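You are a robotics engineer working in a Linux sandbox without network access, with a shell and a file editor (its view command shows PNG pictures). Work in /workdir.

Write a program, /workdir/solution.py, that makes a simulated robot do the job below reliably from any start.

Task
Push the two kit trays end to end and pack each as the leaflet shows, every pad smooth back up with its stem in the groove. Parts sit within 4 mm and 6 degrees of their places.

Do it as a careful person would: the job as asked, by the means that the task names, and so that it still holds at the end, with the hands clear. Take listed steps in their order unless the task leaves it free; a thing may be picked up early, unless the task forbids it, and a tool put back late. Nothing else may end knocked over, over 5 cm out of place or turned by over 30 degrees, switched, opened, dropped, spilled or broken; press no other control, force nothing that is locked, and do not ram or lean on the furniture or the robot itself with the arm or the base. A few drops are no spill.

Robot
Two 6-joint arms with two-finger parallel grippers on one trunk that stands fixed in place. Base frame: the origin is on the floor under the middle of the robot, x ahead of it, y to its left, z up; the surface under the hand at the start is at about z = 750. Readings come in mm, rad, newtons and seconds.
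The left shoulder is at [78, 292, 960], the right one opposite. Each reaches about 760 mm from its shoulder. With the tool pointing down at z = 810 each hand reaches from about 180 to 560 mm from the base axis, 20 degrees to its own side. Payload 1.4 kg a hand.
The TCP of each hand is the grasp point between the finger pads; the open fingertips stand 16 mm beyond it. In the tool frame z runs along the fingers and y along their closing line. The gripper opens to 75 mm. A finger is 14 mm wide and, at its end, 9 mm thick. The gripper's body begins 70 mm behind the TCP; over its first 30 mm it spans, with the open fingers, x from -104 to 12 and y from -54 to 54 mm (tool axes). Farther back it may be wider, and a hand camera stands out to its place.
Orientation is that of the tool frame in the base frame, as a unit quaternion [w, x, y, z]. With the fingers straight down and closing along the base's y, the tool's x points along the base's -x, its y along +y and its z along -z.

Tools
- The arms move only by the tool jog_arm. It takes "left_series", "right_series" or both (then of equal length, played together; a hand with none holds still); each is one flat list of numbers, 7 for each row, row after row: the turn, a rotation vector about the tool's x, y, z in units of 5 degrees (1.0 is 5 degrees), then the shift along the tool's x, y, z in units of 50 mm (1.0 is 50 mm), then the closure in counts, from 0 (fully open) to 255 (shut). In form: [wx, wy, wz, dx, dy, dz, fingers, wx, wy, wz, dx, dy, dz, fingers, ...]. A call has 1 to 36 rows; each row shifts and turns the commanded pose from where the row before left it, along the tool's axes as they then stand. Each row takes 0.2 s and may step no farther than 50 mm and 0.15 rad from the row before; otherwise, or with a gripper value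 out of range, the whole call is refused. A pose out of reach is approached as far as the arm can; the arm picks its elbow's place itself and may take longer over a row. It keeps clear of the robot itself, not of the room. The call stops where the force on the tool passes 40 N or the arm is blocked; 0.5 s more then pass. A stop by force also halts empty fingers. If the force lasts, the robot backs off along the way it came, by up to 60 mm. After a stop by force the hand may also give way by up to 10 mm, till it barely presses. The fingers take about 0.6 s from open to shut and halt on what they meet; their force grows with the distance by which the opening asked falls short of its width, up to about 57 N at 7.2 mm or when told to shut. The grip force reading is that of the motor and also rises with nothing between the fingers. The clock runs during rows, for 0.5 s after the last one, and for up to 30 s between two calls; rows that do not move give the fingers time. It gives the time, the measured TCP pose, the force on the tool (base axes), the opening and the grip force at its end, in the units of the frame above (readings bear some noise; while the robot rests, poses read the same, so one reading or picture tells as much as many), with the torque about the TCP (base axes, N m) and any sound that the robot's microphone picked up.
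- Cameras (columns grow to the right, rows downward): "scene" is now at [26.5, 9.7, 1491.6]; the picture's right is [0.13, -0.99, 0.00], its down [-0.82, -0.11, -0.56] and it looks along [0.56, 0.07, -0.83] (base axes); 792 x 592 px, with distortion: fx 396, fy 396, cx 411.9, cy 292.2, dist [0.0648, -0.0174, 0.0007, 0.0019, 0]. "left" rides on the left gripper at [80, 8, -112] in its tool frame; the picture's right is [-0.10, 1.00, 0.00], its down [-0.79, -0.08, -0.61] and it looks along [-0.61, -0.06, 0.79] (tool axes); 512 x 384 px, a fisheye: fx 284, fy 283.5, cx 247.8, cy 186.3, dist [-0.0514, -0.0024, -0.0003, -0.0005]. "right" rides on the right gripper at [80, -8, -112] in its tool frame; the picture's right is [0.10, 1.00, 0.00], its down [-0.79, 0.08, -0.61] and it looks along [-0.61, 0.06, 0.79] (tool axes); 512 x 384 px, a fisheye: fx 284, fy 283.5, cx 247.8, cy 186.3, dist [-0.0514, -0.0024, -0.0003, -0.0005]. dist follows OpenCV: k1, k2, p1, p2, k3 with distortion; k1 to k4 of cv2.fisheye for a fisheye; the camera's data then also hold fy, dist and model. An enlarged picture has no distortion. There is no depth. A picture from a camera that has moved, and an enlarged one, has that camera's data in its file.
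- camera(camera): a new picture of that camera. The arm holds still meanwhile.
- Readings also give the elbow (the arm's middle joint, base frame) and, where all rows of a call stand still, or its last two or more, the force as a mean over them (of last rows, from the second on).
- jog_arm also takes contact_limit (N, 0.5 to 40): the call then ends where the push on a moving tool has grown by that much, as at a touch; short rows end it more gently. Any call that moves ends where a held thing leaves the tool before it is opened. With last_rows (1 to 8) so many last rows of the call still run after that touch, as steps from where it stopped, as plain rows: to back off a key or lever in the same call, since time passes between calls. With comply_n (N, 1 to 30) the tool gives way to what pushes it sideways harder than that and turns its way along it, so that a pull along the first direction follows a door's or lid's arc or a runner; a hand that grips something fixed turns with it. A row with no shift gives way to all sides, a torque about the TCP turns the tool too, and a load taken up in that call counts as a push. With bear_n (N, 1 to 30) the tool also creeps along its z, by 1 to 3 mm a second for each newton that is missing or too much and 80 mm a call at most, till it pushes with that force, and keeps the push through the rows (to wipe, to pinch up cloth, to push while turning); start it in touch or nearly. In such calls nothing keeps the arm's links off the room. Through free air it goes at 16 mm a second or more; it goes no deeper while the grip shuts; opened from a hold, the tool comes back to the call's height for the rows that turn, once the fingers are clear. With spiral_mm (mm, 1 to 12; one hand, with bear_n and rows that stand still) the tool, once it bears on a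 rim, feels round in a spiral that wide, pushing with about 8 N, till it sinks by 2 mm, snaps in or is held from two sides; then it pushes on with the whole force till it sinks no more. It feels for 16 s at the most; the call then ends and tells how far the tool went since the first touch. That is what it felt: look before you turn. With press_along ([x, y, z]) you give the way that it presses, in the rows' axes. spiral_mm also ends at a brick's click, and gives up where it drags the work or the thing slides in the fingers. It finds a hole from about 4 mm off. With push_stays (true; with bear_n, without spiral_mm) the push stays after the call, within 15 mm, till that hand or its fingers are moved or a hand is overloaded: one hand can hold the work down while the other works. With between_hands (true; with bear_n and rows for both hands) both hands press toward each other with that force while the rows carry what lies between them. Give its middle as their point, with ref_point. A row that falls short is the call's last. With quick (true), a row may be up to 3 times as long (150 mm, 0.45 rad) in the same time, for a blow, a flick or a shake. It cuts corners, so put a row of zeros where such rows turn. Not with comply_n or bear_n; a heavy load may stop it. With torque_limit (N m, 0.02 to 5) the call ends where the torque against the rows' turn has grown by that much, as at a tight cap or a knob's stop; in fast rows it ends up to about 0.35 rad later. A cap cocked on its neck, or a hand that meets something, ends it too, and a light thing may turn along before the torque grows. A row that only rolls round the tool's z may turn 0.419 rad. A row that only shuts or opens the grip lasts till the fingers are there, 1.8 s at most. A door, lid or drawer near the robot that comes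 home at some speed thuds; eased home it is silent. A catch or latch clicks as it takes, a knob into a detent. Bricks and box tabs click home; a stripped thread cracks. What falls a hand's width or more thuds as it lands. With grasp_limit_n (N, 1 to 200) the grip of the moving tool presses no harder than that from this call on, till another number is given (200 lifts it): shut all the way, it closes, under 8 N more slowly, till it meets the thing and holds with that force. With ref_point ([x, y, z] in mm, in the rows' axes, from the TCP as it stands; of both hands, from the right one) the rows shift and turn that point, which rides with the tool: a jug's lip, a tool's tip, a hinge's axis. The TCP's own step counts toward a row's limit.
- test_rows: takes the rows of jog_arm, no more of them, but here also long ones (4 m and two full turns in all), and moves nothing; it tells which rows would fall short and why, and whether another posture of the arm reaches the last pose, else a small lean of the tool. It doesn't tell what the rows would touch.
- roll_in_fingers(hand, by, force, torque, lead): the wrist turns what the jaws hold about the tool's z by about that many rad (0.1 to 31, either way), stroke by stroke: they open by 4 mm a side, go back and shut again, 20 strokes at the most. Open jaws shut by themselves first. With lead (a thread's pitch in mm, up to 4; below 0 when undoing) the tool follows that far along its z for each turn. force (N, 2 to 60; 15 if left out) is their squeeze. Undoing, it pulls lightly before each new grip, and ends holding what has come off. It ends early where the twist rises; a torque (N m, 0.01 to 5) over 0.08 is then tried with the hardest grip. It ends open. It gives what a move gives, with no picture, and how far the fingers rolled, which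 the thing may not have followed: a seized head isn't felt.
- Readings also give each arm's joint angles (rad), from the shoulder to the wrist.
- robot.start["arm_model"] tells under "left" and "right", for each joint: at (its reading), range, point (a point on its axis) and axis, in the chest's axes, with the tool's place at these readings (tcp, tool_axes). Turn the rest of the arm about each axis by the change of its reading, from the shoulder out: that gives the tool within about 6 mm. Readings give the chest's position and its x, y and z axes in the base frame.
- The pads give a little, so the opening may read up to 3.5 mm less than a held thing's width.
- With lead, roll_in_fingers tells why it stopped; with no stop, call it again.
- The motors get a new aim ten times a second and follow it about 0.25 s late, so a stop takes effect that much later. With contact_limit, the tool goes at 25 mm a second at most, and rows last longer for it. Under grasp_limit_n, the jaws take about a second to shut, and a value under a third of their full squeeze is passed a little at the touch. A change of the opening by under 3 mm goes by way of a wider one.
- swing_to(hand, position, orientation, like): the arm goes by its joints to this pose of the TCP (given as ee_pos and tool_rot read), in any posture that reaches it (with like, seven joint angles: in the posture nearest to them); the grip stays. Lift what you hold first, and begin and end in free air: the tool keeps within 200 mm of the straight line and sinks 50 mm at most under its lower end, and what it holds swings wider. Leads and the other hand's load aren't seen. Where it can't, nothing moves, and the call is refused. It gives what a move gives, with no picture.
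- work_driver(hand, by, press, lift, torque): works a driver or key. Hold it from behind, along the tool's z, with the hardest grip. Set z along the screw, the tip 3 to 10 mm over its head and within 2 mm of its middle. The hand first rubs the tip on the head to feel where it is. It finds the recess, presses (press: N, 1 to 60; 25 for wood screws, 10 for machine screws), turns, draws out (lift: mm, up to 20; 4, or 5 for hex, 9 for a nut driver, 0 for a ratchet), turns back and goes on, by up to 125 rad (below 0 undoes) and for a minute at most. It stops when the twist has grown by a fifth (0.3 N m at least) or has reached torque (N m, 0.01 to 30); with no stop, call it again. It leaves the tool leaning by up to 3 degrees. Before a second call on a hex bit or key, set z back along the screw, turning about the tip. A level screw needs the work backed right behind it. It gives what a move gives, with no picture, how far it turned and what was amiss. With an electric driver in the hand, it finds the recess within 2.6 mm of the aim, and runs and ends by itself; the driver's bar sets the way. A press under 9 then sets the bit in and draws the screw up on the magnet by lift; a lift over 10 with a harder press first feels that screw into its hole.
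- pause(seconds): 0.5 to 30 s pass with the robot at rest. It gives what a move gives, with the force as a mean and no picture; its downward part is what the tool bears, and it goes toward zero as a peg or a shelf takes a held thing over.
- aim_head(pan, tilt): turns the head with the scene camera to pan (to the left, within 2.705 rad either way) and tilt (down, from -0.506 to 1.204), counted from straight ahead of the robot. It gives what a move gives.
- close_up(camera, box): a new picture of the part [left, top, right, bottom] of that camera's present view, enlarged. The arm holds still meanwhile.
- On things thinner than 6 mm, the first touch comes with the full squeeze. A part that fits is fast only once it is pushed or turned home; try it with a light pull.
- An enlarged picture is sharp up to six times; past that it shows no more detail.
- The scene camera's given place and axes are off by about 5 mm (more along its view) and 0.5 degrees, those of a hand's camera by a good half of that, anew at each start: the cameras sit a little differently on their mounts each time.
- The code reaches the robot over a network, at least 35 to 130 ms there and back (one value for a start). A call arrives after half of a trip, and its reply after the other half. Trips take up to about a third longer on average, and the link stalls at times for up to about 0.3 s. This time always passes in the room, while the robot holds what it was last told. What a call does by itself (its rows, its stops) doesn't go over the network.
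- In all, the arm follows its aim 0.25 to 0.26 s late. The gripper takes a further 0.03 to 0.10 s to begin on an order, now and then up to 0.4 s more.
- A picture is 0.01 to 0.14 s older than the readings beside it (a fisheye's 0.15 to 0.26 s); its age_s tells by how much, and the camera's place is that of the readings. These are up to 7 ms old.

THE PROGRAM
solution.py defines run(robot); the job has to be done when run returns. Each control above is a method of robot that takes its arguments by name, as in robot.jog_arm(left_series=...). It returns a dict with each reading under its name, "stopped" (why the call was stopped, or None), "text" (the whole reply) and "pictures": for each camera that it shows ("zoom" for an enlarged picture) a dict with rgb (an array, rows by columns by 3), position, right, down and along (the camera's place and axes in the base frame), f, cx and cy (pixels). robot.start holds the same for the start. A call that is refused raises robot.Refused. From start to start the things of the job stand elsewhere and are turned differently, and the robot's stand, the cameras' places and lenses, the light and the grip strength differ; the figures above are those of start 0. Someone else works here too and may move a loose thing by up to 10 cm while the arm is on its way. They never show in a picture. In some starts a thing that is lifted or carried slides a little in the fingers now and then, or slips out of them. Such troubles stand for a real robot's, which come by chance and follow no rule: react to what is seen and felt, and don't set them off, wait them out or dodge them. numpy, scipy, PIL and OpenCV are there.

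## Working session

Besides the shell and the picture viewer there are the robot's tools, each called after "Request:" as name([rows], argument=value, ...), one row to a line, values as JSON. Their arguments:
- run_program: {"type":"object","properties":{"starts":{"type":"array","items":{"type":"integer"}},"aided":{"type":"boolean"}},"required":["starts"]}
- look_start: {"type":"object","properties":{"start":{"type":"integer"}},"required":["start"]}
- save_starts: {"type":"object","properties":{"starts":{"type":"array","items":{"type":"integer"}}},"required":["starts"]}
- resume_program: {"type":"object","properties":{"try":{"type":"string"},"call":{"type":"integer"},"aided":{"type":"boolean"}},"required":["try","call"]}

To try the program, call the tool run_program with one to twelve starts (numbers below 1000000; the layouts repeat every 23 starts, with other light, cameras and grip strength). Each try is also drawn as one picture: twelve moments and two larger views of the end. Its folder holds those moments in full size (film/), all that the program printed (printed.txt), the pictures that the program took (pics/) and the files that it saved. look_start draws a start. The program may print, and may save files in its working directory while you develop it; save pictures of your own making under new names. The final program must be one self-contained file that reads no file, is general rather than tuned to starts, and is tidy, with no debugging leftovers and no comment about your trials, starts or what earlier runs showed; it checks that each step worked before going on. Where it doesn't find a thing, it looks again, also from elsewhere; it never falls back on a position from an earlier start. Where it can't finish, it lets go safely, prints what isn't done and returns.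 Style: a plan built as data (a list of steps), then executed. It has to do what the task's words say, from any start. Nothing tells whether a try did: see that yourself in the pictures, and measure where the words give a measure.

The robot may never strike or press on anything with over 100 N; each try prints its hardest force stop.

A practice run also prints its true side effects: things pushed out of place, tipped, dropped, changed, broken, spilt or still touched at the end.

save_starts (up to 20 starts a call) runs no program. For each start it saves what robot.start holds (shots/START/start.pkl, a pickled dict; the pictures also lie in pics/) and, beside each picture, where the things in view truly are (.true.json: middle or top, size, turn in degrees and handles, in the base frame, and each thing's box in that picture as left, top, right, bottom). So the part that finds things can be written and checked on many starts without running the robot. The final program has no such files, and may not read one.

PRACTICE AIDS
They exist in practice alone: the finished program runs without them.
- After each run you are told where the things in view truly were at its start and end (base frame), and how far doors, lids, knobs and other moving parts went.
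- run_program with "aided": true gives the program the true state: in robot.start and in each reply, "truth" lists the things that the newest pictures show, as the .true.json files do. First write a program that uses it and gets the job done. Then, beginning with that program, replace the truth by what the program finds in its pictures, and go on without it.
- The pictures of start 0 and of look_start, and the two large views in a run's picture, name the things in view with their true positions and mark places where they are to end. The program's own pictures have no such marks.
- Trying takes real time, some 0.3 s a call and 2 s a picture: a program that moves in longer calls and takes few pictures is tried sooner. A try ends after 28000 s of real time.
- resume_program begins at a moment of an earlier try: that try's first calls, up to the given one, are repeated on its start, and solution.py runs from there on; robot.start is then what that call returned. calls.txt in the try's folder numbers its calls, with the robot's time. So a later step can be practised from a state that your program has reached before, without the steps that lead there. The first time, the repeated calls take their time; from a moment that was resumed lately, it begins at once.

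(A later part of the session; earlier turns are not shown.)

```bash
cd /workdir && cat src/30_vision.py
```

```text
# ---------------------------------------------------------------- pictures

class View:
    """A picture with its lens; arm is the arm that carried the camera, if any."""

    def __init__(self, picture, arm=None):
        self.rgb = picture["rgb"]
        self.size = np.array(self.rgb.shape[1::-1])
        self.model, self.dist = picture.get("model"), picture.get("dist")
        self.focal = np.array([picture["f"], picture.get("fy", picture["f"])])
        self.centre = np.array([picture["cx"], picture["cy"]])
        self.given = frame_of([picture[key] for key in ("right", "down", "along")], picture["position"])
        self.arm, self.tones, self.slopes = arm, {}, {}

    def pixels(self, points):
        """Where points in the camera's frame appear."""
        radius = np.hypot(points[..., :1], points[..., 1:2]) + 1e-9
        if self.model == "fisheye":
            angle = np.arctan2(radius, points[..., 2:])
            bent = np.minimum(angle, 1.5) ** 2
            plane = points[..., :2] / radius * angle * np.polyval([*self.dist[::-1], 1], bent)
        else:
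            plane = points[..., :2] / np.maximum(points[..., 2:], 1)
        if self.model == "radial":
            k1, k2, p1, p2, k3 = self.dist
            x, y = plane[..., :1], plane[..., 1:]
            r2 = np.minimum(x * x + y * y, 3)
            plane = plane * (1 + k1 * r2 + k2 * r2 ** 2 + k3 * r2 ** 3) + np.concatenate(
                [2 * p1 * x * y + p2 * (r2 + 2 * x * x), p1 * (r2 + 2 * y * y) + 2 * p2 * x * y], -1)
        return plane * self.focal + self.centre

    def shows(self, pixels, border=4):
        inside = ((pixels > border) & (pixels < self.size - 1 - border)).all(-1)
        if self.model == "fisheye":
            inside &= np.linalg.norm(pixels - self.centre, axis=-1) < 0.93 * self.focal[0]
        return inside

    def tone(self, name):
        """A grey picture in which things of that colour stand out bright."""
        if name not in self.tones:
            red, green, blue = cv2.split(cv2.GaussianBlur(self.rgb.astype(np.float32), (0, 0), 0.6))
            colour = np.maximum(np.maximum(green - red, red - blue), 0)
            self.tones[name] = {"dark": lambda: -(green + 1.5 * colour),
                                "steel": lambda: -(green + 1.5 * colour - 5 * np.clip(blue - green, -8, 8) + 40),
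                                "pulp": lambda: red + np.maximum(red - blue, 0),
                                "grey": lambda: green - np.minimum(1.5 * colour, green)}[name]()
        return self.tones[name]

    def slope(self, name, blur):
        """The tone's gradient, scaled so that any clear edge has about length 1."""
        if (name, blur) not in self.slopes:
            tone = cv2.GaussianBlur(self.tone(name), (0, 0), blur)
            slope = np.dstack([cv2.Sobel(tone, -1, 1, 0), cv2.Sobel(tone, -1, 0, 1)]) * blur / 8
            floor = 0.04 * (np.abs(tone) + 30)
            self.slopes[name, blur] = slope / (np.linalg.norm(slope, axis=2) + floor)[..., None]
        return self.slopes[name, blur]


def sample(image, pixels):
    pixels = pixels.astype(np.float32)
    return cv2.remap(image, pixels[..., 0], pixels[..., 1], cv2.INTER_LINEAR, borderMode=cv2.BORDER_REPLICATE)


def crossing(planes, eye, rays, margin):
    """How far along each ray it enters a convex solid; infinite where it misses."""
    towards = rays @ planes[:, :3].T
    towards[np.abs(towards) < 1e-9] = 1e-9
    depth = (margin - planes[:, :3] @ eye - planes[:, 3]) / towards
    enter = np.where(towards < 0, depth, 0).max(1)
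    return np.where(enter < np.where(towards > 0, depth, np.inf).min(1), enter, np.inf)


def outline(shape, relative, step):
    """Points and tangents, in a shape's frame, of its outline as seen from a camera, and which lie on marks."""
    eye = inverse(relative)[:3, 3]
    points, tangents, marked = [], [], []
    for index, solid in enumerate(shape.solids[:shape.drawn]):
        seen = carry(relative, solid)
        axis = seen.mean(0) / np.linalg.norm(seen.mean(0))
        across = np.cross((0, 1, 0), axis)
        plane = seen @ np.array([across, np.cross(axis, across)]).T / np.maximum(seen @ axis, 1)[:, None]
        corners = solid[cv2.convexHull((plane * 1000).astype(np.float32), returnPoints=False)[:, 0]]
        sides = np.roll(corners, -1, 0) - corners
        ends = np.r_[0, np.cumsum(np.linalg.norm(sides, axis=1))]
        along = np.arange(step / 2, ends[-1], step)
        side = np.searchsorted(ends, along) - 1
        tangent = sides[side] / np.diff(ends)[side, None]
        point = corners[side] + tangent * (along - ends[side])[:, None]
        free, mark = np.ones(len(point), bool), index >= shape.plain
        for other, planes in enumerate(shape.planes):
            if other != index:
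                depth = crossing(planes, eye, point - eye, 0.4)
                free &= (1 - depth) * np.linalg.norm(eye) < 2 if mark else np.isinf(depth)
        points.append(point[free])
        tangents.append(-tangent[free] if mark else tangent[free])
        marked.append(np.full(free.sum(), mark))
    return np.vstack(points), np.vstack(tangents), np.concatenate(marked)


def edges(view, shape, relative, others, margin=2.0, border=4):
    """The unhidden outline: its points, pixels, outward normals and the pixels' Jacobians."""
    points, tangents, marked = outline(shape, relative, shape.step)
    seen = carry(relative, points)
    free = view.shows(view.pixels(seen), border) & (seen[:, 2] > 10)
    for other, place in others:
        back = inverse(place)
        rays = seen @ back[:3, :3].T
        depth = np.where(~marked & (other.tone == shape.tone != "pulp"), 1e9, 1)
        for planes in other.blockers:
            free &= crossing(planes, back[:3, 3], rays, margin if other.tone != "pulp" else 0) > depth
    points, tangents, seen = points[free], tangents[free], seen[free]
    pixels = view.pixels(seen)
    slope = np.stack([view.pixels(seen + axis * 0.01) - pixels for axis in relative[:3, :3].T], 2) / 0.01
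    along = np.einsum("nij,nj->ni", slope, tangents)
    normals = along[:, ::-1] * (1, -1) / (np.linalg.norm(along, axis=1, keepdims=True) + 1e-9)
    return points, pixels, normals, np.concatenate([slope, np.cross(points[:, None], slope)], 2)


def nearest_edge(tone, pixels, normals, reach):
    """Offset along each normal of the best fall in tone within reach, and its contrast."""
    offsets = np.arange(-reach - 1, reach + 1.01, 0.5)
    values = sample(tone, pixels[:, None] + offsets[None, :, None] * normals[:, None])
    fall, offsets = values[:, :-4] - values[:, 4:], offsets[2:-2]
    level = np.abs(values[:, :-4]) + np.abs(values[:, 4:]) + 40
    peak = (fall[:, 1:-1] >= fall[:, :-2]) & (fall[:, 1:-1] > fall[:, 2:])
    merit = np.where(peak, np.minimum(fall / level, 0.2)[:, 1:-1], 0) * np.exp(-(offsets[1:-1] / reach) ** 2)
    rows, best = np.arange(len(pixels)), merit.argmax(1) + 1
    before, top, after = (fall[rows, best + i] for i in (-1, 0, 1))
    fine = np.clip(0.5 * (before - after) / np.minimum(before - 2 * top + after, -1e-6), -1, 1)
    return offsets[best] + 0.5 * fine, np.where(merit.max(1) > 0, top / level[rows, best], 0)


def scatter(view, shape, relative, spread, others):
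    """The most likely offset of a shape's pose, by trying many within its spread."""
    _, pixels, normals, jacobian = edges(view, shape, relative, others)
    if len(pixels) < 12:
        return np.zeros(6)
    keep = np.linspace(0, len(pixels) - 1, min(len(pixels), 110)).astype(int)
    pixels, normals, jacobian = pixels[keep], normals[keep], jacobian[keep].reshape(-1, 6)
    root = np.linalg.cholesky(spread)
    moves = (jacobian @ root).astype(np.float32)
    width = math.sqrt((moves ** 2).sum() / len(keep))
    blur = max(1.0, min(4.0, round(width / 4)))
    random = np.random.default_rng(0)
    tried = random.standard_normal((int(np.clip(40 * (width / blur) ** 2, 600, 12000)), 6)) * 1.3
    _, gains, directions = np.linalg.svd(moves / math.sqrt(len(keep)), full_matrices=False)
    for blur in (blur, max(1.0, blur / 2), max(1.0, blur / 2), 1.0):
        where = pixels + (tried.astype(np.float32) @ moves.T).reshape(len(tried), -1, 2)
        match = -(sample(view.slope(shape.tone, blur), where) * normals).sum(2)
        score = (match * np.abs(match)).mean(1) - 0.004 * (tried ** 2).sum(1)
        best = tried[np.argsort(-score)[:25]]
        jitter = random.standard_normal((25, 40, 6)) * np.minimum(0.5 * blur / (gains + 1e-9), 0.5)
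        jitter[:, 0] = 0
        tried = (best[:, None] + jitter @ directions).reshape(-1, 6)
    return root @ best[0]


Fit = collections.namedtuple("Fit", "pose information pull share length")


def register(view, shape, relative, spread, others):
    """Fit a shape's outline to a picture.

    Returns the pose seen from the camera, the information that the edges hold on it, their
    pull away from it, the share of the outline that was found and the outline's length in mm.
    """
    spread = spread + np.diag(sigmas(0.4, 0.15) ** 2)
    offset = scatter(view, shape, relative, spread, others)
    prior, tone = np.linalg.inv(spread), view.tone(shape.tone)
    scale = view.focal[0] / np.linalg.norm(carry(relative, shape.middle))
    noise = math.hypot(0.3, shape.rough * scale)
    for reach in np.maximum((5, 4, 3, 3, 2.5), 3 * noise).round(0):
        points, pixels, normals, jacobian = edges(view, shape, relative @ from_six(offset), others)
        if len(points) < 12:
            return Fit(relative, None, None, 0, 0)
        gap, contrast = nearest_edge(tone, pixels, normals, reach)
        rows, step = np.einsum("ni,nij->nj", normals, jacobian), np.zeros(6)
        for _ in range(4):
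            miss = gap - rows @ step
            weight = np.clip(contrast / 0.06, 0, 1) ** 2 / (1 + (miss / max(noise, reach / 5)) ** 2) ** 2
            weight *= shape.step / 12 / noise ** 2
            information, pull = rows.T @ (rows * weight[:, None]), rows.T @ (weight * gap)
            step = np.linalg.solve(information + prior, pull - prior @ offset)
        offset = to_six(from_six(offset) @ from_six(step))
    found = (np.abs(gap - rows @ step) < max(2.2 * noise, 1.1)) & (contrast > 0.03)
    return Fit(relative @ from_six(offset), information, pull - information @ step, found.mean(),
               len(found) * shape.step)


def search(view, eye, shape, resting, region, headings, count):
    """The best few poses, with scores, of a shape that lies anywhere in a region (xs, ys).

    The picture is redrawn as if the camera looked straight down, so that a shift of the
    thing is a shift of its outline.
    """
    level, cell = carry(resting, shape.middle)[2], 0.7 * shape.step
    rim = np.linalg.norm(shape.points - shape.middle, axis=1).max() * 1.3 + 8
    xs, ys = (np.arange(high + rim, low - rim, -cell) for low, high in region)
    ground = np.stack(np.broadcast_arrays(xs[:, None], ys, level), -1)
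    pixels = view.pixels(carry(inverse(eye), ground))
    flat_view = View({"rgb": sample(view.rgb, pixels), "f": (eye[2, 3] - level) / cell,
                      "cx": (ys[0] - eye[1, 3]) / cell, "cy": (xs[0] - eye[0, 3]) / cell, "position": eye[:3, 3],
                      "right": (0, -1, 0), "down": (-1, 0, 0), "along": (0, 0, -1)})
    slope = flat_view.slope(shape.tone, 1.0) * view.shows(pixels)[..., None].astype(np.float32)
    border, middle = int(rim / cell), np.array([len(ys) // 2, len(xs) // 2])
    rows, columns = len(xs) - 2 * border, len(ys) - 2 * border
    scores = np.zeros((len(headings), rows, columns), np.float32)
    for score, turn in zip(scores, headings):
        frame = flat(xs[middle[1]], ys[middle[0]], 0, turn) @ resting
        _, where, normals, _ = edges(flat_view, shape, inverse(flat_view.given) @ frame, [], border=-1e4)
        keep = np.linspace(0, len(where) - 1, 70).astype(int)
        for (u, v), normal in zip(np.clip(where[keep] - middle + border, 0, 2 * border).round().astype(int),
                                  normals[keep].astype(np.float32)):
            patch = slope[v:v + rows, u:u + columns]
            match = np.maximum(patch[..., 0] * -normal[0] - patch[..., 1] * normal[1], 0)
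            score += match * match / 70
    found, best, apart = [], scores.max(0), int(np.ptp(shape.points, axis=0)[:2].min() / 2 / cell) + 8
    for _ in range(count):
        row, column = np.unravel_index(best.argmax(), best.shape)
        turn = headings[scores[:, row, column].argmax()]
        found.append((flat(xs[row + border], ys[column + border], 0, turn) @ resting, best[row, column]))
        best[max(row - apart, 0):row + apart, max(column - apart, 0):column + apart] = 0
    return found


# ---------------------------------------------------------------- what the robot believes

class Thing:
    """Something with a shape; its pose counts from the base, or from the hand that holds it."""

    def __init__(self, name, shape, kind=None):
        self.name, self.shape, self.kind = name, shape, kind
        self.frame, self.holder = None, None


class World:
    """One Kalman filter over the errors of the cameras and arms and the poses of all things."""

    JOINT_ERROR = np.array([0.6, 1.0, 1.5, 3.0, 3.0, 3.0]) * DEG
    JOINT_SAG = np.array([0.01, 0.1, 0.1, 0.6, 0.6, 0.3]) * DEG
    PLAY = sigmas(0.9, 0.25)

    def __init__(self):
        self.mean, self.cov, self.blocks = np.zeros(0), np.zeros((0, 0)), {}
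        self.things, self.arms = [], []
        self.forget("scene", sigmas((3.5, 3.5, 6), 0.5))

    def add_arm(self, arm):
        self.arms.append(arm)
        for part, spread in (("joints", self.JOINT_ERROR), ("sag", self.JOINT_SAG), ("stand", sigmas(1.5, 0.1)),
                             ("play", self.PLAY), ("mount", sigmas(2.0, 0.25))):
            self.forget((arm, part), spread)
        self.put(arm.fingers, self.hand(arm), sigmas(0.1, 0.05), arm)

    def forget(self, key, spread):
        """Start six numbers of the state afresh."""
        if key not in self.blocks:
            self.blocks[key] = np.arange(6) + len(self.mean)
            self.mean, self.cov = np.pad(self.mean, (0, 6)), np.pad(self.cov, (0, 6))
        block = self.blocks[key]
        self.mean[block], self.cov[block], self.cov[:, block] = 0, 0, 0
        self.cov[block, block] = spread ** 2

    def loosen(self, key, spread, pivot=None):
        """Allow for an unknown move, along and about the axes of a pivot."""
        root = np.diag(spread)
        if pivot is not None:
            turn = pivot[:3, :3]
            root = np.block([[turn, np.cross(pivot[:3, 3], turn.T).T], [np.zeros((3, 3)), turn]]) @ root
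        self.cov[np.ix_(self.blocks[key], self.blocks[key])] += root @ root.T

    def fade(self, arm, travel):
        """An arm's play changes as it moves."""
        block, kept = self.blocks[arm, "play"], math.exp(-travel / 200)
        self.mean[block] *= kept
        self.cov[block] *= kept
        self.cov[:, block] *= kept
        self.loosen((arm, "play"), self.PLAY * math.sqrt(1 - kept ** 2))

    def put(self, thing, frame, spread, holder=None):
        """Take a thing to be at a pose in the base frame; a held thing's spread counts at the TCP."""
        if thing not in self.things:
            self.things.append(thing)
        thing.frame, thing.holder = inverse(self.hand(holder)) @ frame if holder else frame, holder
        self.forget(thing, 0 * spread)
        self.loosen(thing, spread, inverse(thing.frame) if holder else None)

    def shift(self, thing, frame, spread):
        """Take a loose thing to have moved to about this pose."""
        thing.frame = frame @ inverse(from_six(self.value(thing)))
        self.loosen(thing, spread)

    def drop(self, thing):
        if thing in self.things:
            self.things.remove(thing)
        thing.frame, thing.holder = None, None

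    def value(self, key):
        return self.mean[self.blocks[key]]

    def warp(self, arm, angles):
        """What turns a hand's reading into its true pose, at these joint readings."""
        bent = angles + self.value((arm, "joints")) + self.value((arm, "sag")) * arm.chain.weight(angles, arm.load)
        stand, play = self.value((arm, "stand")), self.value((arm, "play"))
        tool = arm.chain.forward(bent)
        tool = moved(tool, stand[:3] + np.cross(stand[3:], tool[:3, 3] - arm.chain.points[0]), stand[3:])
        return moved(tool, play[:3], play[3:]) @ inverse(arm.chain.forward(angles))

    def hand(self, arm):
        return self.warp(arm, arm.angles) @ arm.reading

    def eye(self, view):
        if view.arm:
            return self.hand(view.arm) @ view.arm.mount @ from_six(self.value((view.arm, "mount")))
        return view.given @ from_six(self.value("scene"))

    def place(self, thing):
        own = thing.frame @ from_six(self.value(thing))
        return self.hand(thing.holder) @ own if thing.holder else own

    def relative(self, view, thing):
        if view.arm and thing.holder is view.arm:
            mount = view.arm.mount @ from_six(self.value((view.arm, "mount")))
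            return inverse(mount) @ thing.frame @ from_six(self.value(thing))
        return inverse(self.eye(view)) @ self.place(thing)

    def sensitivity(self, view, thing, about_pose):
        """A thing's pose in a view, counted from about_pose, and its Jacobian by the state."""
        keys = [thing, (view.arm, "mount") if view.arm else "scene"]
        for arm in {view.arm} ^ {thing.holder}:
            keys += [(arm, part) for part in ("joints", "sag", "stand", "play")] if arm else []
        back = inverse(about_pose)
        here = to_six(back @ self.relative(view, thing))
        jacobian = np.zeros((6, len(self.mean)))
        for index in np.concatenate([self.blocks[key] for key in keys]):
            self.mean[index] += 1e-3
            jacobian[:, index] = (to_six(back @ self.relative(view, thing)) - here) / 1e-3
            self.mean[index] -= 1e-3
        return here, jacobian

    def match(self, view, thing, slack=0.0):
        """Fit a thing in a picture, near where it is believed to be."""
        expected = self.relative(view, thing)
        jacobian = self.sensitivity(view, thing, expected)[1]
        spread = jacobian @ self.cov @ jacobian.T + np.diag(sigmas(slack, slack / 2) ** 2)
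        return register(view, thing.shape, expected, spread, self.around(view, thing))

    def around(self, view, thing):
        """All that may hide a thing in a view, as shapes with their poses."""
        others = [(other.shape, self.relative(view, other)) for other in self.things if other is not thing]
        back = inverse(self.eye(view))
        return others + [(shape, back @ frame) for arm in self.arms if arm is not view.arm for shape, frame in arm.limbs()]

    def observe(self, view, thing):
        """Find a thing in a picture and learn from it: True, False if it isn't there, None if it is hidden."""
        fit = self.match(view, thing)
        if fit.length < thing.shape.length * (0.6 if fit.share > 0.9 else 1):
            return None
        if fit.share < thing.shape.share + 0.15:
            fit = max(fit, self.match(view, thing, 2.0), key=lambda each: each.share)
        if fit.share < thing.shape.share:
            return False
        self.learn(view, thing, fit)
        return True

    def learn(self, view, thing, fit):
        soften = np.linalg.inv(np.eye(6) + fit.information @ np.diag(sigmas(0.15, 0.08) ** 2))
        information, pull, before = soften @ fit.information, soften @ fit.pull, self.mean.copy()
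        for _ in range(3):
            here, jacobian = self.sensitivity(view, thing, fit.pose)
            shared = self.cov @ jacobian.T
            gain = shared @ np.linalg.inv(np.eye(6) + information @ jacobian @ shared)
            self.mean = before + gain @ (pull - information @ (here + jacobian @ (before - self.mean)))
        self.cov -= gain @ information @ shared.T
        self.cov = (self.cov + self.cov.T) / 2
```

```bash
cd /workdir && cat src/40_arm.py src/50_sight.py
```

```text
# ---------------------------------------------------------------- moving

DOWN = about("y", 180)


class Trouble(Exception):
    """A step did not work."""


def between(start, end, share):
    step = difference(end, start) * share
    return moved(start, step[:3], step[3:])


def raised(frame, height):
    return moved(frame, (0, 0, height))


class Friction:
    """How far each joint's command has to lead it: a bias, and a band that turns with its way."""

    USUAL = np.c_[np.zeros(6), np.array([3.7, 11, 7, 3, 7, 5.5]) * 1e-3]

    def __init__(self):
        self.mean = self.USUAL.copy()
        self.cov = np.tile(np.diag([5e-3, 1e-3]) ** 2, (6, 1, 1))

    def lead(self, way):
        return self.mean[:, 0] + way * self.mean[:, 1]

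    def way(self, lead):
        return np.clip((lead - self.mean[:, 0]) / self.mean[:, 1], -1, 1)

    def doubt(self, angle):
        self.cov += np.diag([angle, angle / 8]) ** 2

    def fade(self, travel):
        """What was learnt holds only near the posture where it was learnt."""
        self.mean += (self.USUAL - self.mean) * (1 - np.exp(-travel / np.array([500, 4000])))
        self.doubt(math.sqrt(1 + travel / 15) * 1e-3)

    def learn(self, way, lead):
        rows = np.c_[np.ones(6), way] * (np.abs(way) == 1)[:, None]
        shared = np.einsum("nij,nj->ni", self.cov, rows)
        gain = shared / ((rows * shared).sum(1) + 2e-3 ** 2)[:, None]
        self.mean += gain * np.clip(lead - self.lead(way), -0.015, 0.015)[:, None]
        self.mean = np.clip(self.mean, (-0.035, 0.001), (0.035, 0.02))
        self.cov -= gain[:, :, None] * shared[:, None]


class Arm:
    """One arm. Its goals are true poses; the world's error model turns them into commands."""

    SOFTNESS = 1 / np.array([80, 80, 80, 12, 10, 10])

    def __init__(self, robot, world, side):
        self.robot, self.world, self.side = robot, world, side
        self.chain, self.friction = Chain(robot.start, side), Friction()
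        self.load, self.closure, self.parked = NO_LOAD, 0.0, False
        self.fingers = Thing(side + " hand", None)
        self.read(robot.start)
        self.command = self.reading
        self.mount = inverse(self.reading) @ View(robot.start["pictures"][side]).given
        world.add_arm(self)

    def read(self, reply):
        self.reading = quaternion_pose(reply[self.side + "_ee_pos"], reply[self.side + "_tool_rot"])
        self.angles = np.array(reply[self.side + "_joint angles"])[Chain.JOINTS]
        self.gap, self.force = reply[self.side + "_finger_gap"], np.array(reply[self.side + "_force"])
        self.fingers.shape = hand_shape(round(self.gap))

    @property
    def hand(self):
        return self.world.hand(self)

    def limbs(self):
        """Shapes and poses of the upper arm, the forearm and the hand's camera."""
        _, points, axes = self.chain.links(self.angles)
        along = [(points[i + 1] - points[i]) / np.linalg.norm(points[i + 1] - points[i]) for i in (1, 2)]
        return [(LIMB, frame_of([np.cross(axes[1], z), axes[1], z], point))
                for z, point in zip(along, points[1:])] + [(CAMERA, self.hand)]

    def aim(self, goal):
        """The reading that the hand gives when it truly is at a pose."""
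        reading = goal
        for _ in range(3):
            reading = inverse(self.world.warp(self, self.chain.posture(reading)[0])) @ goal
        return reading

    def spare(self, goal):
        return self.chain.posture(self.aim(goal))[1]

    def within_reach(self, goal):
        """A pose, drawn in towards the shoulder and turned off the joints' stops as far as is needed."""
        inward = (self.chain.points[0] - goal[:3, 3]) * (1, 1, 0)
        for _ in range(20):
            angles, spare = self.chain.posture(self.aim(goal))
            if spare > 5:
                break
            allowed = np.clip(angles, *(self.chain.range + (0.04, -0.04)).T)
            if (allowed != angles).any():
                goal = moved(goal, turn=difference(self.chain.forward(allowed), self.chain.forward(angles))[3:])
            else:
                goal = moved(goal, 6 * inward / np.linalg.norm(inward))
        return goal

    def bear(self, load):
        """From now on the hand carries this load."""
        self.friction.doubt(0.01 * abs(load.mass - self.load.mass))
        self.load = load

    def droop(self, reading):
        """How far the load bends each joint."""
        return self.SOFTNESS * self.chain.weight(self.chain.posture(reading)[0], self.load, own=False)

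    def lead(self):
        """How far each joint's command leads it, beyond what the load takes."""
        step = difference(self.command, self.reading)
        return np.linalg.solve(self.chain.jacobian(self.reading), step) + self.droop(self.reading)

    def send(self, commands, **options):
        """Play commanded poses, one a row."""
        rows = []
        for command in commands + commands[-1:]:
            step, self.command = to_six(inverse(self.command) @ command), command
            rows.append([*step[3:] / (5 * DEG), *step[:3] / 50, self.closure])
        for first in range(0, len(rows), 36):
            series = [float(number) for row in rows[first:first + 36] for number in row]
            reply = self.robot.jog_arm(**{self.side + "_series": series}, **options)
            self.read(reply)
            if reply["stopped"]:
                self.command = self.reading
                raise Trouble(f"the {self.side} arm was stopped ({reply['stopped']})")

    def route(self, goals, pace):
        """Readings, a row apart, on straight lines through the goals; the wrist turns as its joints allow."""
        path = [self.reading]
        for end in map(self.aim, goals):
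            start = path[-1]
            first, last = self.chain.posture(start)[0], self.chain.posture(end)[0]
            if np.abs(last - first).max() > 0.4:
                for share in np.arange(1, 8) / 8:
                    path.append(self.chain.forward(first + share * (last - first)))
                    path[-1][:3, 3] = between(start, end, share)[:3, 3]
            path.append(end)
        steps = [difference(end, start) for start, end in zip(path, path[1:])]
        marks = np.cumsum([0] + [max(np.linalg.norm(step[:3]), 400 * np.linalg.norm(step[3:]), 1e-6) for step in steps])
        count = math.ceil(1.5 * marks[-1] / pace)
        shares = np.arange(1, count + 1) / count
        places = np.interp(marks[-1] * shares ** 2 * (3 - 2 * shares), marks, np.arange(len(path)))
        return [between(path[int(at)], path[int(at) + 1], at % 1) for at in places if at < len(steps)] + path[-1:]

    def move(self, *goals, pace=36.0, free=True):
        """Go through true poses, at most pace mm a row; free tells that the hand ends touching nothing."""
        if self.spare(goals[-1]) < 0:
            raise Trouble(f"the {self.side} arm can't reach there")
        way, commands, before = self.friction.way(self.lead()), [], self.reading
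        step = difference(self.aim(goals[-1]), before)
        travel = np.linalg.norm(step[:3]) + 200 * np.linalg.norm(step[3:])
        self.friction.fade(travel)
        for reading in self.route(goals, pace):
            jacobian = self.chain.jacobian(reading)
            way = np.clip(way + np.linalg.solve(jacobian, difference(reading, before)) / 1.5e-3, -1, 1)
            lead, before = jacobian @ (self.friction.lead(way) - self.droop(reading)), reading
            commands += self.bridge(commands[-1] if commands else self.command, moved(reading, lead[:3], lead[3:]))
        self.parked = False
        self.world.fade(self, travel)
        self.send(commands)
        if free:
            self.friction.learn(way, self.lead())

    @staticmethod
    def bridge(start, end):
        """The rows that lead from one command to the next."""
        step = difference(end, start)
        count = int(max(np.linalg.norm(step[:3]) / 49, np.linalg.norm(step[3:]) / 0.145)) + 1
        return [between(start, end, share) for share in np.arange(1, count + 1) / count]

    def off(self, goal):
        """How far the hand is from a pose, in mm; height counts less, and a degree as 1.2 mm."""
        return np.linalg.norm(difference(goal, self.hand) / sigmas((1, 1, 1.5), 0.85))

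    def settle(self, goal, within=1.3, tries=6):
        """Work the soft joints up to a pose in free air."""
        for _ in range(tries):
            if self.off(goal) < within:
                return
            self.move(goal, pace=15)
        if self.off(goal) > 3 * within:
            raise Trouble(f"the {self.side} hand did not get to its place")

    def press(self, goal):
        """Work up to a pose that something may block."""
        friction = copy.deepcopy(self.friction)
        for _ in range(3):
            self.move(goal, pace=6)
            if self.off(goal) < 1.5:
                break
        self.friction = friction

    def open(self, gap, **options):
        """Set the fingers to a gap in mm; 0 shuts them."""
        self.closure = 255 * (1 - gap / 75)
        self.send([self.command], **options)

    def park(self):
        if not self.parked:
            here, outward = self.hand, 1 if self.side == "left" else -1
            self.move(self.within_reach(raised(here, max(0, 960 - here[2, 3]))),
                      flat(200, 560 * outward, 1000, 50 * outward) @ about("y", -15) @ DOWN)
            self.parked = True

# ---------------------------------------------------------------- finding things

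Kind = collections.namedtuple("Kind", "name shape height spread region headings")
ANY_WAY = np.arange(-90, 90, 5)
KINDS = {kind.name: kind for kind in (
    Kind("tray", TRAY, TABLE, sigmas((20, 20, 0.3), (0.1, 0.1, 4)), ((260, 560), (-400, 320)), ANY_WAY),
    Kind("post", POST, 800.5, sigmas((20, 20, 1), (0.5, 3, 3)), ((480, 660), (-320, 280)), np.arange(-9, 10, 3)),
    Kind("pad", PAD, 784, sigmas((20, 20, 0.5), (0.4, 0.4, 4)), ((280, 640), (180, 560)), np.arange(-45, 46, 5)),
    Kind("link", LINK, 756, sigmas((20, 20, 0.4), (0.5, 1, 4)), ((240, 660), (-620, -260)), ANY_WAY),
    Kind("cable", CABLE, 756, sigmas((20, 20, 0.5), (2, 1, 4)), ((240, 660), (-620, -260)), np.arange(0, 360, 5)),
    Kind("pouch", POUCH, 756, sigmas((20, 20, 0.5), (3, 1, 4)), ((440, 680), (-620, -260)), np.arange(-108, -71, 3)))}


class Sight:
    """Takes pictures and keeps the world's beliefs up to date."""

    def __init__(self, robot, world, arms):
        self.robot, self.world = robot, world
        self.lenses = {arm: View(robot.start["pictures"][arm.side], arm) for arm in arms}
        self.lenses[None] = View(robot.start["pictures"]["scene"])

    def turn_head(self, pan):
        self.robot.aim_head(pan=pan, tilt=1.0)
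        self.lenses[None] = View(self.robot.camera(camera="scene")["pictures"]["scene"])

    def picture(self, arm, points):
        """A picture of these points from an arm's camera, or from the head's; None if they are out of view."""
        lens, camera = self.lenses[arm], arm.side if arm else "scene"
        seen = carry(inverse(self.world.eye(lens)), points)
        pixels = lens.pixels(seen[seen[:, 2] > 10])
        if not len(pixels):
            return None
        pad = max(12.0, (lens.size[0] / 6 - np.ptp(pixels, axis=0).max()) / 2)
        low, high = np.maximum(pixels.min(0) - pad, 0), np.minimum(pixels.max(0) + pad, lens.size - 1)
        if (high - low).min() < 20:
            return None
        if (high - low).max() > (0.4 if arm else 0.8) * lens.size[0]:
            view = View(self.robot.camera(camera=camera)["pictures"][camera], arm)
        else:
            box = [int(edge) for edge in (*low, *high)]
            view = View(self.robot.close_up(camera=camera, box=box)["pictures"]["zoom"], arm)
        if arm:
            arm.reading = view.given @ inverse(arm.mount)
        return view

    def look(self, arm, *things):
        """Look at things; tells for each whether it is where it was believed to be, or None if hidden."""
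        view = self.picture(arm, np.vstack([carry(self.world.place(thing), thing.shape.points) for thing in things]))
        return [view and self.world.observe(view, thing) for thing in things]

    def candidates(self, kind, arm, region, headings, count):
        """Poses, best first, at which something of a kind is seen."""
        world, reach = self.world, np.abs(kind.shape.points[:, :2]).max()
        view = self.picture(arm, block(*(np.add(span, (-reach, reach)) * 0.5 + np.array(span) * 0.5 for span in region),
                                       (TABLE, kind.height + kind.shape.points[:, 2].max())))
        if view is None:
            return []
        eye, found = world.eye(view), []
        others = world.around(view, None)
        for frame, score in search(view, eye, kind.shape, pose((0, 0, kind.height)), region, headings, 2 * count + 3):
            fit = register(view, kind.shape, inverse(eye) @ frame, np.diag(sigmas(3, (1, 1, 3)) ** 2), others)
            if fit.share > kind.shape.share - 0.1 and fit.length > 2 * kind.shape.length - 30:
                found.append((score + fit.share, frame))
        return [frame for _, frame in sorted(found, key=lambda each: -each[0])]

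    def admit(self, thing, frame, arm=None):
        """Check a candidate in a close picture, either way round, and take it on if it holds."""
        world, shape = self.world, thing.shape
        for other in world.things:
            if other.shape is shape and other is not thing and np.linalg.norm((world.place(other) - frame)[:3, 3]) < 20:
                return False
        view = self.picture(arm, carry(frame, shape.points * 1.15))
        if view is None:
            return False
        eye, others, fits = world.eye(view), world.around(view, thing), []
        for turn in (0, 180):
            start = inverse(eye) @ frame @ about("z", turn)
            fit = register(view, shape, start, np.diag(sigmas((4, 4, 2), (1, 1, 3)) ** 2), others)
            fits.append((fit.share + (facing(view, fit.pose) if shape is TRAY else 0), turn, fit))
        _, turn, fit = max(fits, key=lambda each: each[0])
        if fit.share < shape.share or fit.length < shape.length:
            return False
        world.put(thing, frame @ about("z", turn), thing.kind.spread)
        world.learn(view, thing, fit)
        return True

    def find(self, things, arm=None, region=None, headings=None):
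        """Search for things of one kind; returns those that were not found."""
        kind, missing = things[0].kind, list(things)
        for thing in things:
            self.world.drop(thing)
        headings = kind.headings if headings is None else headings
        for frame in self.candidates(kind, arm, region or kind.region, headings, len(things)):
            if missing and self.admit(missing[0], frame, arm):
                missing.pop(0)
        return missing


def facing(view, relative):
    """How much brighter a tray is on its ledges than where they would be were it turned round."""
    ledges = np.vstack([block(np.arange(-58, -38, 4), np.r_[-60:-38:4, -16:22:4], [100]),
                        block(np.arange(17, 32, 4), np.r_[-72:-48:4], [95])])
    here, opposite = (sample(view.tone("pulp"), view.pixels(carry(relative, ledges * (sign, sign, 1)))[None]).mean()
                      for sign in (1, -1))
    return 3 * (here - opposite) / (here + opposite)
```

```bash
cd /workdir && cat src/55_bench.py src/60_trays.py
```

```text
# ---------------------------------------------------------------- the bench

class Bench:
    """The robot and the things before it. Trays count from the right."""

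    def __init__(self, robot):
        self.world = World()
        self.right, self.left = self.arms = [Arm(robot, self.world, side) for side in ("right", "left")]
        self.sight = Sight(robot, self.world, self.arms)
        self.things = {name: [Thing(f"{name} {number}", kind.shape, kind) for number in (1, 2)]
                       for name, kind in KINDS.items()}
        self.trays, self.packed, self.row = self.things["tray"], {}, None

    def place(self, thing):
        return self.world.place(thing)

    def use(self, arm):
        """Clear the way for one arm, or for the head's view alone."""
        for other in self.arms:
            if other is not arm:
                other.park()
        return arm

    def nearer_arm(self, point):
        return self.left if point[1] > 0 else self.right

    def expect(self, arm, thing):
        """A thing has to be where it is believed to be, as the head or this hand sees it."""
        seen, = self.sight.look(arm, thing)
        if not seen:
            raise Trouble(f"{thing.name} is not where it was")

    def track(self, arm, thing):
        """Follow a thing that the hand is moving, with whichever camera sees it."""
        if not self.sight.look(None, thing)[0]:
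            self.expect(arm, thing)

    def locate(self, *things):
        """Make sure where things of one kind are: look where they were, else search."""
        for attempt in range(2):
            known = [thing for thing in things if thing.frame is not None]
            seen = dict(zip(known, self.sight.look(None, *known))) if known else {}
            lost = [thing for thing in things if not seen.get(thing)]
            if not lost:
                return
            if all(arm.parked for arm in self.arms):
                break
            self.use(None)
        lost = self.sight.find(lost)
        if lost:
            raise Trouble(f"{lost[0].name} was not found")


def survey(bench):
    """Find everything, then learn how each arm truly stands from its own camera."""
    bench.use(None)
    bench.sight.turn_head(0.0)
    for things in bench.things.values():
        bench.locate(*things)
    bench.trays.sort(key=lambda tray: bench.place(tray)[1, 3])
    for arm, tray, outward in zip(bench.arms, bench.trays, (-1, 1)):
        bench.use(arm)
        x, y = bench.place(tray)[:2, 3]
        for roll, tilt in ((0, 10), (50, 10), (0, 40)):
            arm.move(flat(x, y, TABLE + 103, roll * outward) @ about("y", -tilt) @ DOWN @ pose((0, 0, -150)))
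            bench.sight.look(arm, arm.fingers, *sorted(bench.trays, key=lambda other: other is not tray))

# ---------------------------------------------------------------- pushing the trays

PITCH = 236.2
GYRATION = 90.0
SLACK = 20.0
Spot = collections.namedtuple("Spot", "point way")
SIDES = [Spot(np.array([-73.5 * sign, y, 106]), np.array([sign, 0, 0])) for sign in (1, -1) for y in (-85, 0, 85)]
ENDS = [Spot(np.array([0, -117.5 * sign, 106]), np.array([0, sign, 0])) for sign in (1, -1)]
INNER_ENDS = [Spot(np.array([0, 105 * sign, 106]), np.array([0, sign, 0])) for sign in (1, -1)]
WEDGE = pose((-3.2, 0, 0)) @ about("y", -25) @ DOWN
WEDGE_HALF = 9.0


def shortfall(spot, now, goal):
    """How far a spot of a tray still has to go along its way."""
    return (carry(goal, spot.point) - carry(now, spot.point)) @ now[:3, :3] @ spot.way


def leverage(spot):
    return np.cross(spot.point, spot.way)[2] / GYRATION


def push(bench, tray, goal, spot):
    """Push one spot of a tray with the shut fingers, until it has come far enough."""
    def behind(distance):
        now = bench.place(tray)
        point = carry(now, spot.point - spot.way * (WEDGE_HALF + distance))
        return flat(*point, wrapped(4 * heading(now)) / 4) @ WEDGE

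    arm = bench.use(bench.nearer_arm(bench.place(tray)[:3, 3]))
    arm.closure = 255
    arm.move(raised(behind(9), 55))
    bench.expect(arm, tray)
    start, way = behind(9), bench.place(tray)[:3, :3] @ spot.way
    arm.settle(raised(start, 28), 2)
    arm.settle(start, 2)
    for stroke in range(8):
        now = bench.place(tray)
        needed = min(shortfall(spot, now, goal), 70)
        if needed < 0.6:
            break
        free = difference(behind(0), arm.hand)[:3] @ way
        gone = difference(arm.hand, start)[:3] @ way
        arm.move(moved(start, way * (gone + needed + max(free - 2, 0))), pace=15)
        slid = max(difference(arm.hand, start)[:3] @ way - gone - free, 0) / (1 + leverage(spot) ** 2)
        bench.world.shift(tray, moved(now, way * slid, (0, 0, slid * leverage(spot) / GYRATION)),
                          sigmas((2 + slid / 10, 2 + slid / 10, 0), (0, 0, 1 + slid / 15)))
        bench.track(arm, tray)
    back = moved(arm.hand, -5 * way)
    arm.move(back, raised(back, 55), pace=20)


def slide(bench, tray, goal, within):
    """Push a tray to a pose, each time at the spot that helps most; goal gives that pose."""
    for _ in range(14):
        bench.locate(*bench.trays)
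        now, aim = bench.place(tray), goal()
        spots = SIDES + (ENDS if tray in bench.packed.values() else INNER_ENDS)
        spot = max(spots, key=lambda each: shortfall(each, now, aim) / math.hypot(1, leverage(each)))
        if max(shortfall(each, now, aim) for each in spots) < within:
            return
        push(bench, tray, aim, spot)
    raise Trouble(f"{tray.name} does not come to its place")


def spin(bench, tray):
    """Turn a tray on the spot as far as the wrist goes, with the open fingers loose in its trough."""
    def in_trough(turn, flip):
        return start @ about("z", turn) @ flat(-10, -21.7, 100, flip) @ WEDGE

    def within_reach(flip):
        turns = np.linspace(0, -heading(start) - math.copysign(SLACK, heading(start)), 20)
        return list(itertools.takewhile(lambda turn: arm.spare(in_trough(turn, flip)) > 20, turns))

    start = bench.place(tray)
    arm = bench.use(bench.nearer_arm(start[:3, 3]))
    flip = max((0, 180), key=lambda each: len(within_reach(each)))
    whole = within_reach(flip)[-1]
    arm.closure = 255 * (1 - 62 / 75)
    arm.move(raised(in_trough(0, flip), 65))
    bench.expect(arm, tray)
    start = bench.place(tray)
    arm.settle(raised(in_trough(0, flip), 32), 2)
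    arm.move(in_trough(0, flip), pace=15, free=False)
    turns = np.linspace(0, whole, math.ceil(abs(whole) / 35) + 1)
    for last, turn in zip(turns, turns[1:]):
        arm.move(in_trough((last + turn) / 2, flip), in_trough(turn, flip), pace=30)
        bench.world.shift(tray, start @ about("z", turn - math.copysign(SLACK, whole)), sigmas((6, 6, 0), (0, 0, 4)))
        bench.track(arm, tray)
    loose = in_trough(wrapped(heading(bench.place(tray)) - heading(start)), flip)
    arm.move(loose, raised(loose, 65), pace=20)


def lay_out_row(bench):
    """Where the trays are to meet: in reach of both arms, and clear of the parts."""
    def span(*kinds):
        return np.concatenate([carry(bench.place(thing), thing.shape.points)[:, 1]
                               for kind in kinds for thing in bench.things[kind]])

    posts = max(bench.place(post)[0, 3] for post in bench.things["post"])
    x, y = bench.place(bench.trays[1])[:2, 3]
    middle = np.clip(np.clip(y - PITCH / 2, -10, 30), span("link", "cable").max() + PITCH + 20,
                     span("pad").min() - PITCH - 20)
    return np.clip(x, posts - 190, posts - 174), middle, posts - 190


def turn_trays(bench):
    """Bring the grooves of both trays to the robot's side."""
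    bench.locate(*bench.trays)
    bench.row = bench.row or lay_out_row(bench)
    for tray, other, outward in zip(bench.trays, bench.trays[::-1], (-1, 1)):
        for _ in range(4):
            now = bench.place(tray)
            if abs(heading(now)) < 25:
                break
            y = outward * max(outward * now[1, 3], outward * bench.place(other)[1, 3] + 268)
            slide(bench, tray, lambda: flat(bench.row[2], y, TABLE, heading(now)), 5)
            spin(bench, tray)
        else:
            raise Trouble(f"{tray.name} does not turn round")


def beside(bench, tray, gap=0.0):
    """Where a tray belongs, end to end with the other one."""
    index = bench.trays.index(tray)
    other = bench.place(bench.trays[1 - index])
    return flat(*other[:3, 3], heading(other)) @ pose((0, (PITCH + gap) * (2 * index - 1), 0))


def join_trays(bench):
    """Push one tray to its place in the row, then the other up to it."""
    bench.locate(*bench.trays)
    x, middle, _ = bench.row
    goals = [flat(x, middle + side * PITCH / 2, TABLE, 0) for side in (-1, 1)]
    first = 0 if bench.place(bench.trays[0])[1, 3] > goals[0][1, 3] else 1
    second = bench.trays[1 - first]
    slide(bench, bench.trays[first], lambda: goals[first], 6)
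    if np.abs(difference(beside(bench, second), bench.place(second))[:2]).max() > 15:
        slide(bench, second, lambda: beside(bench, second, 10), 5)
    slide(bench, second, lambda: beside(bench, second), 1.4)
```

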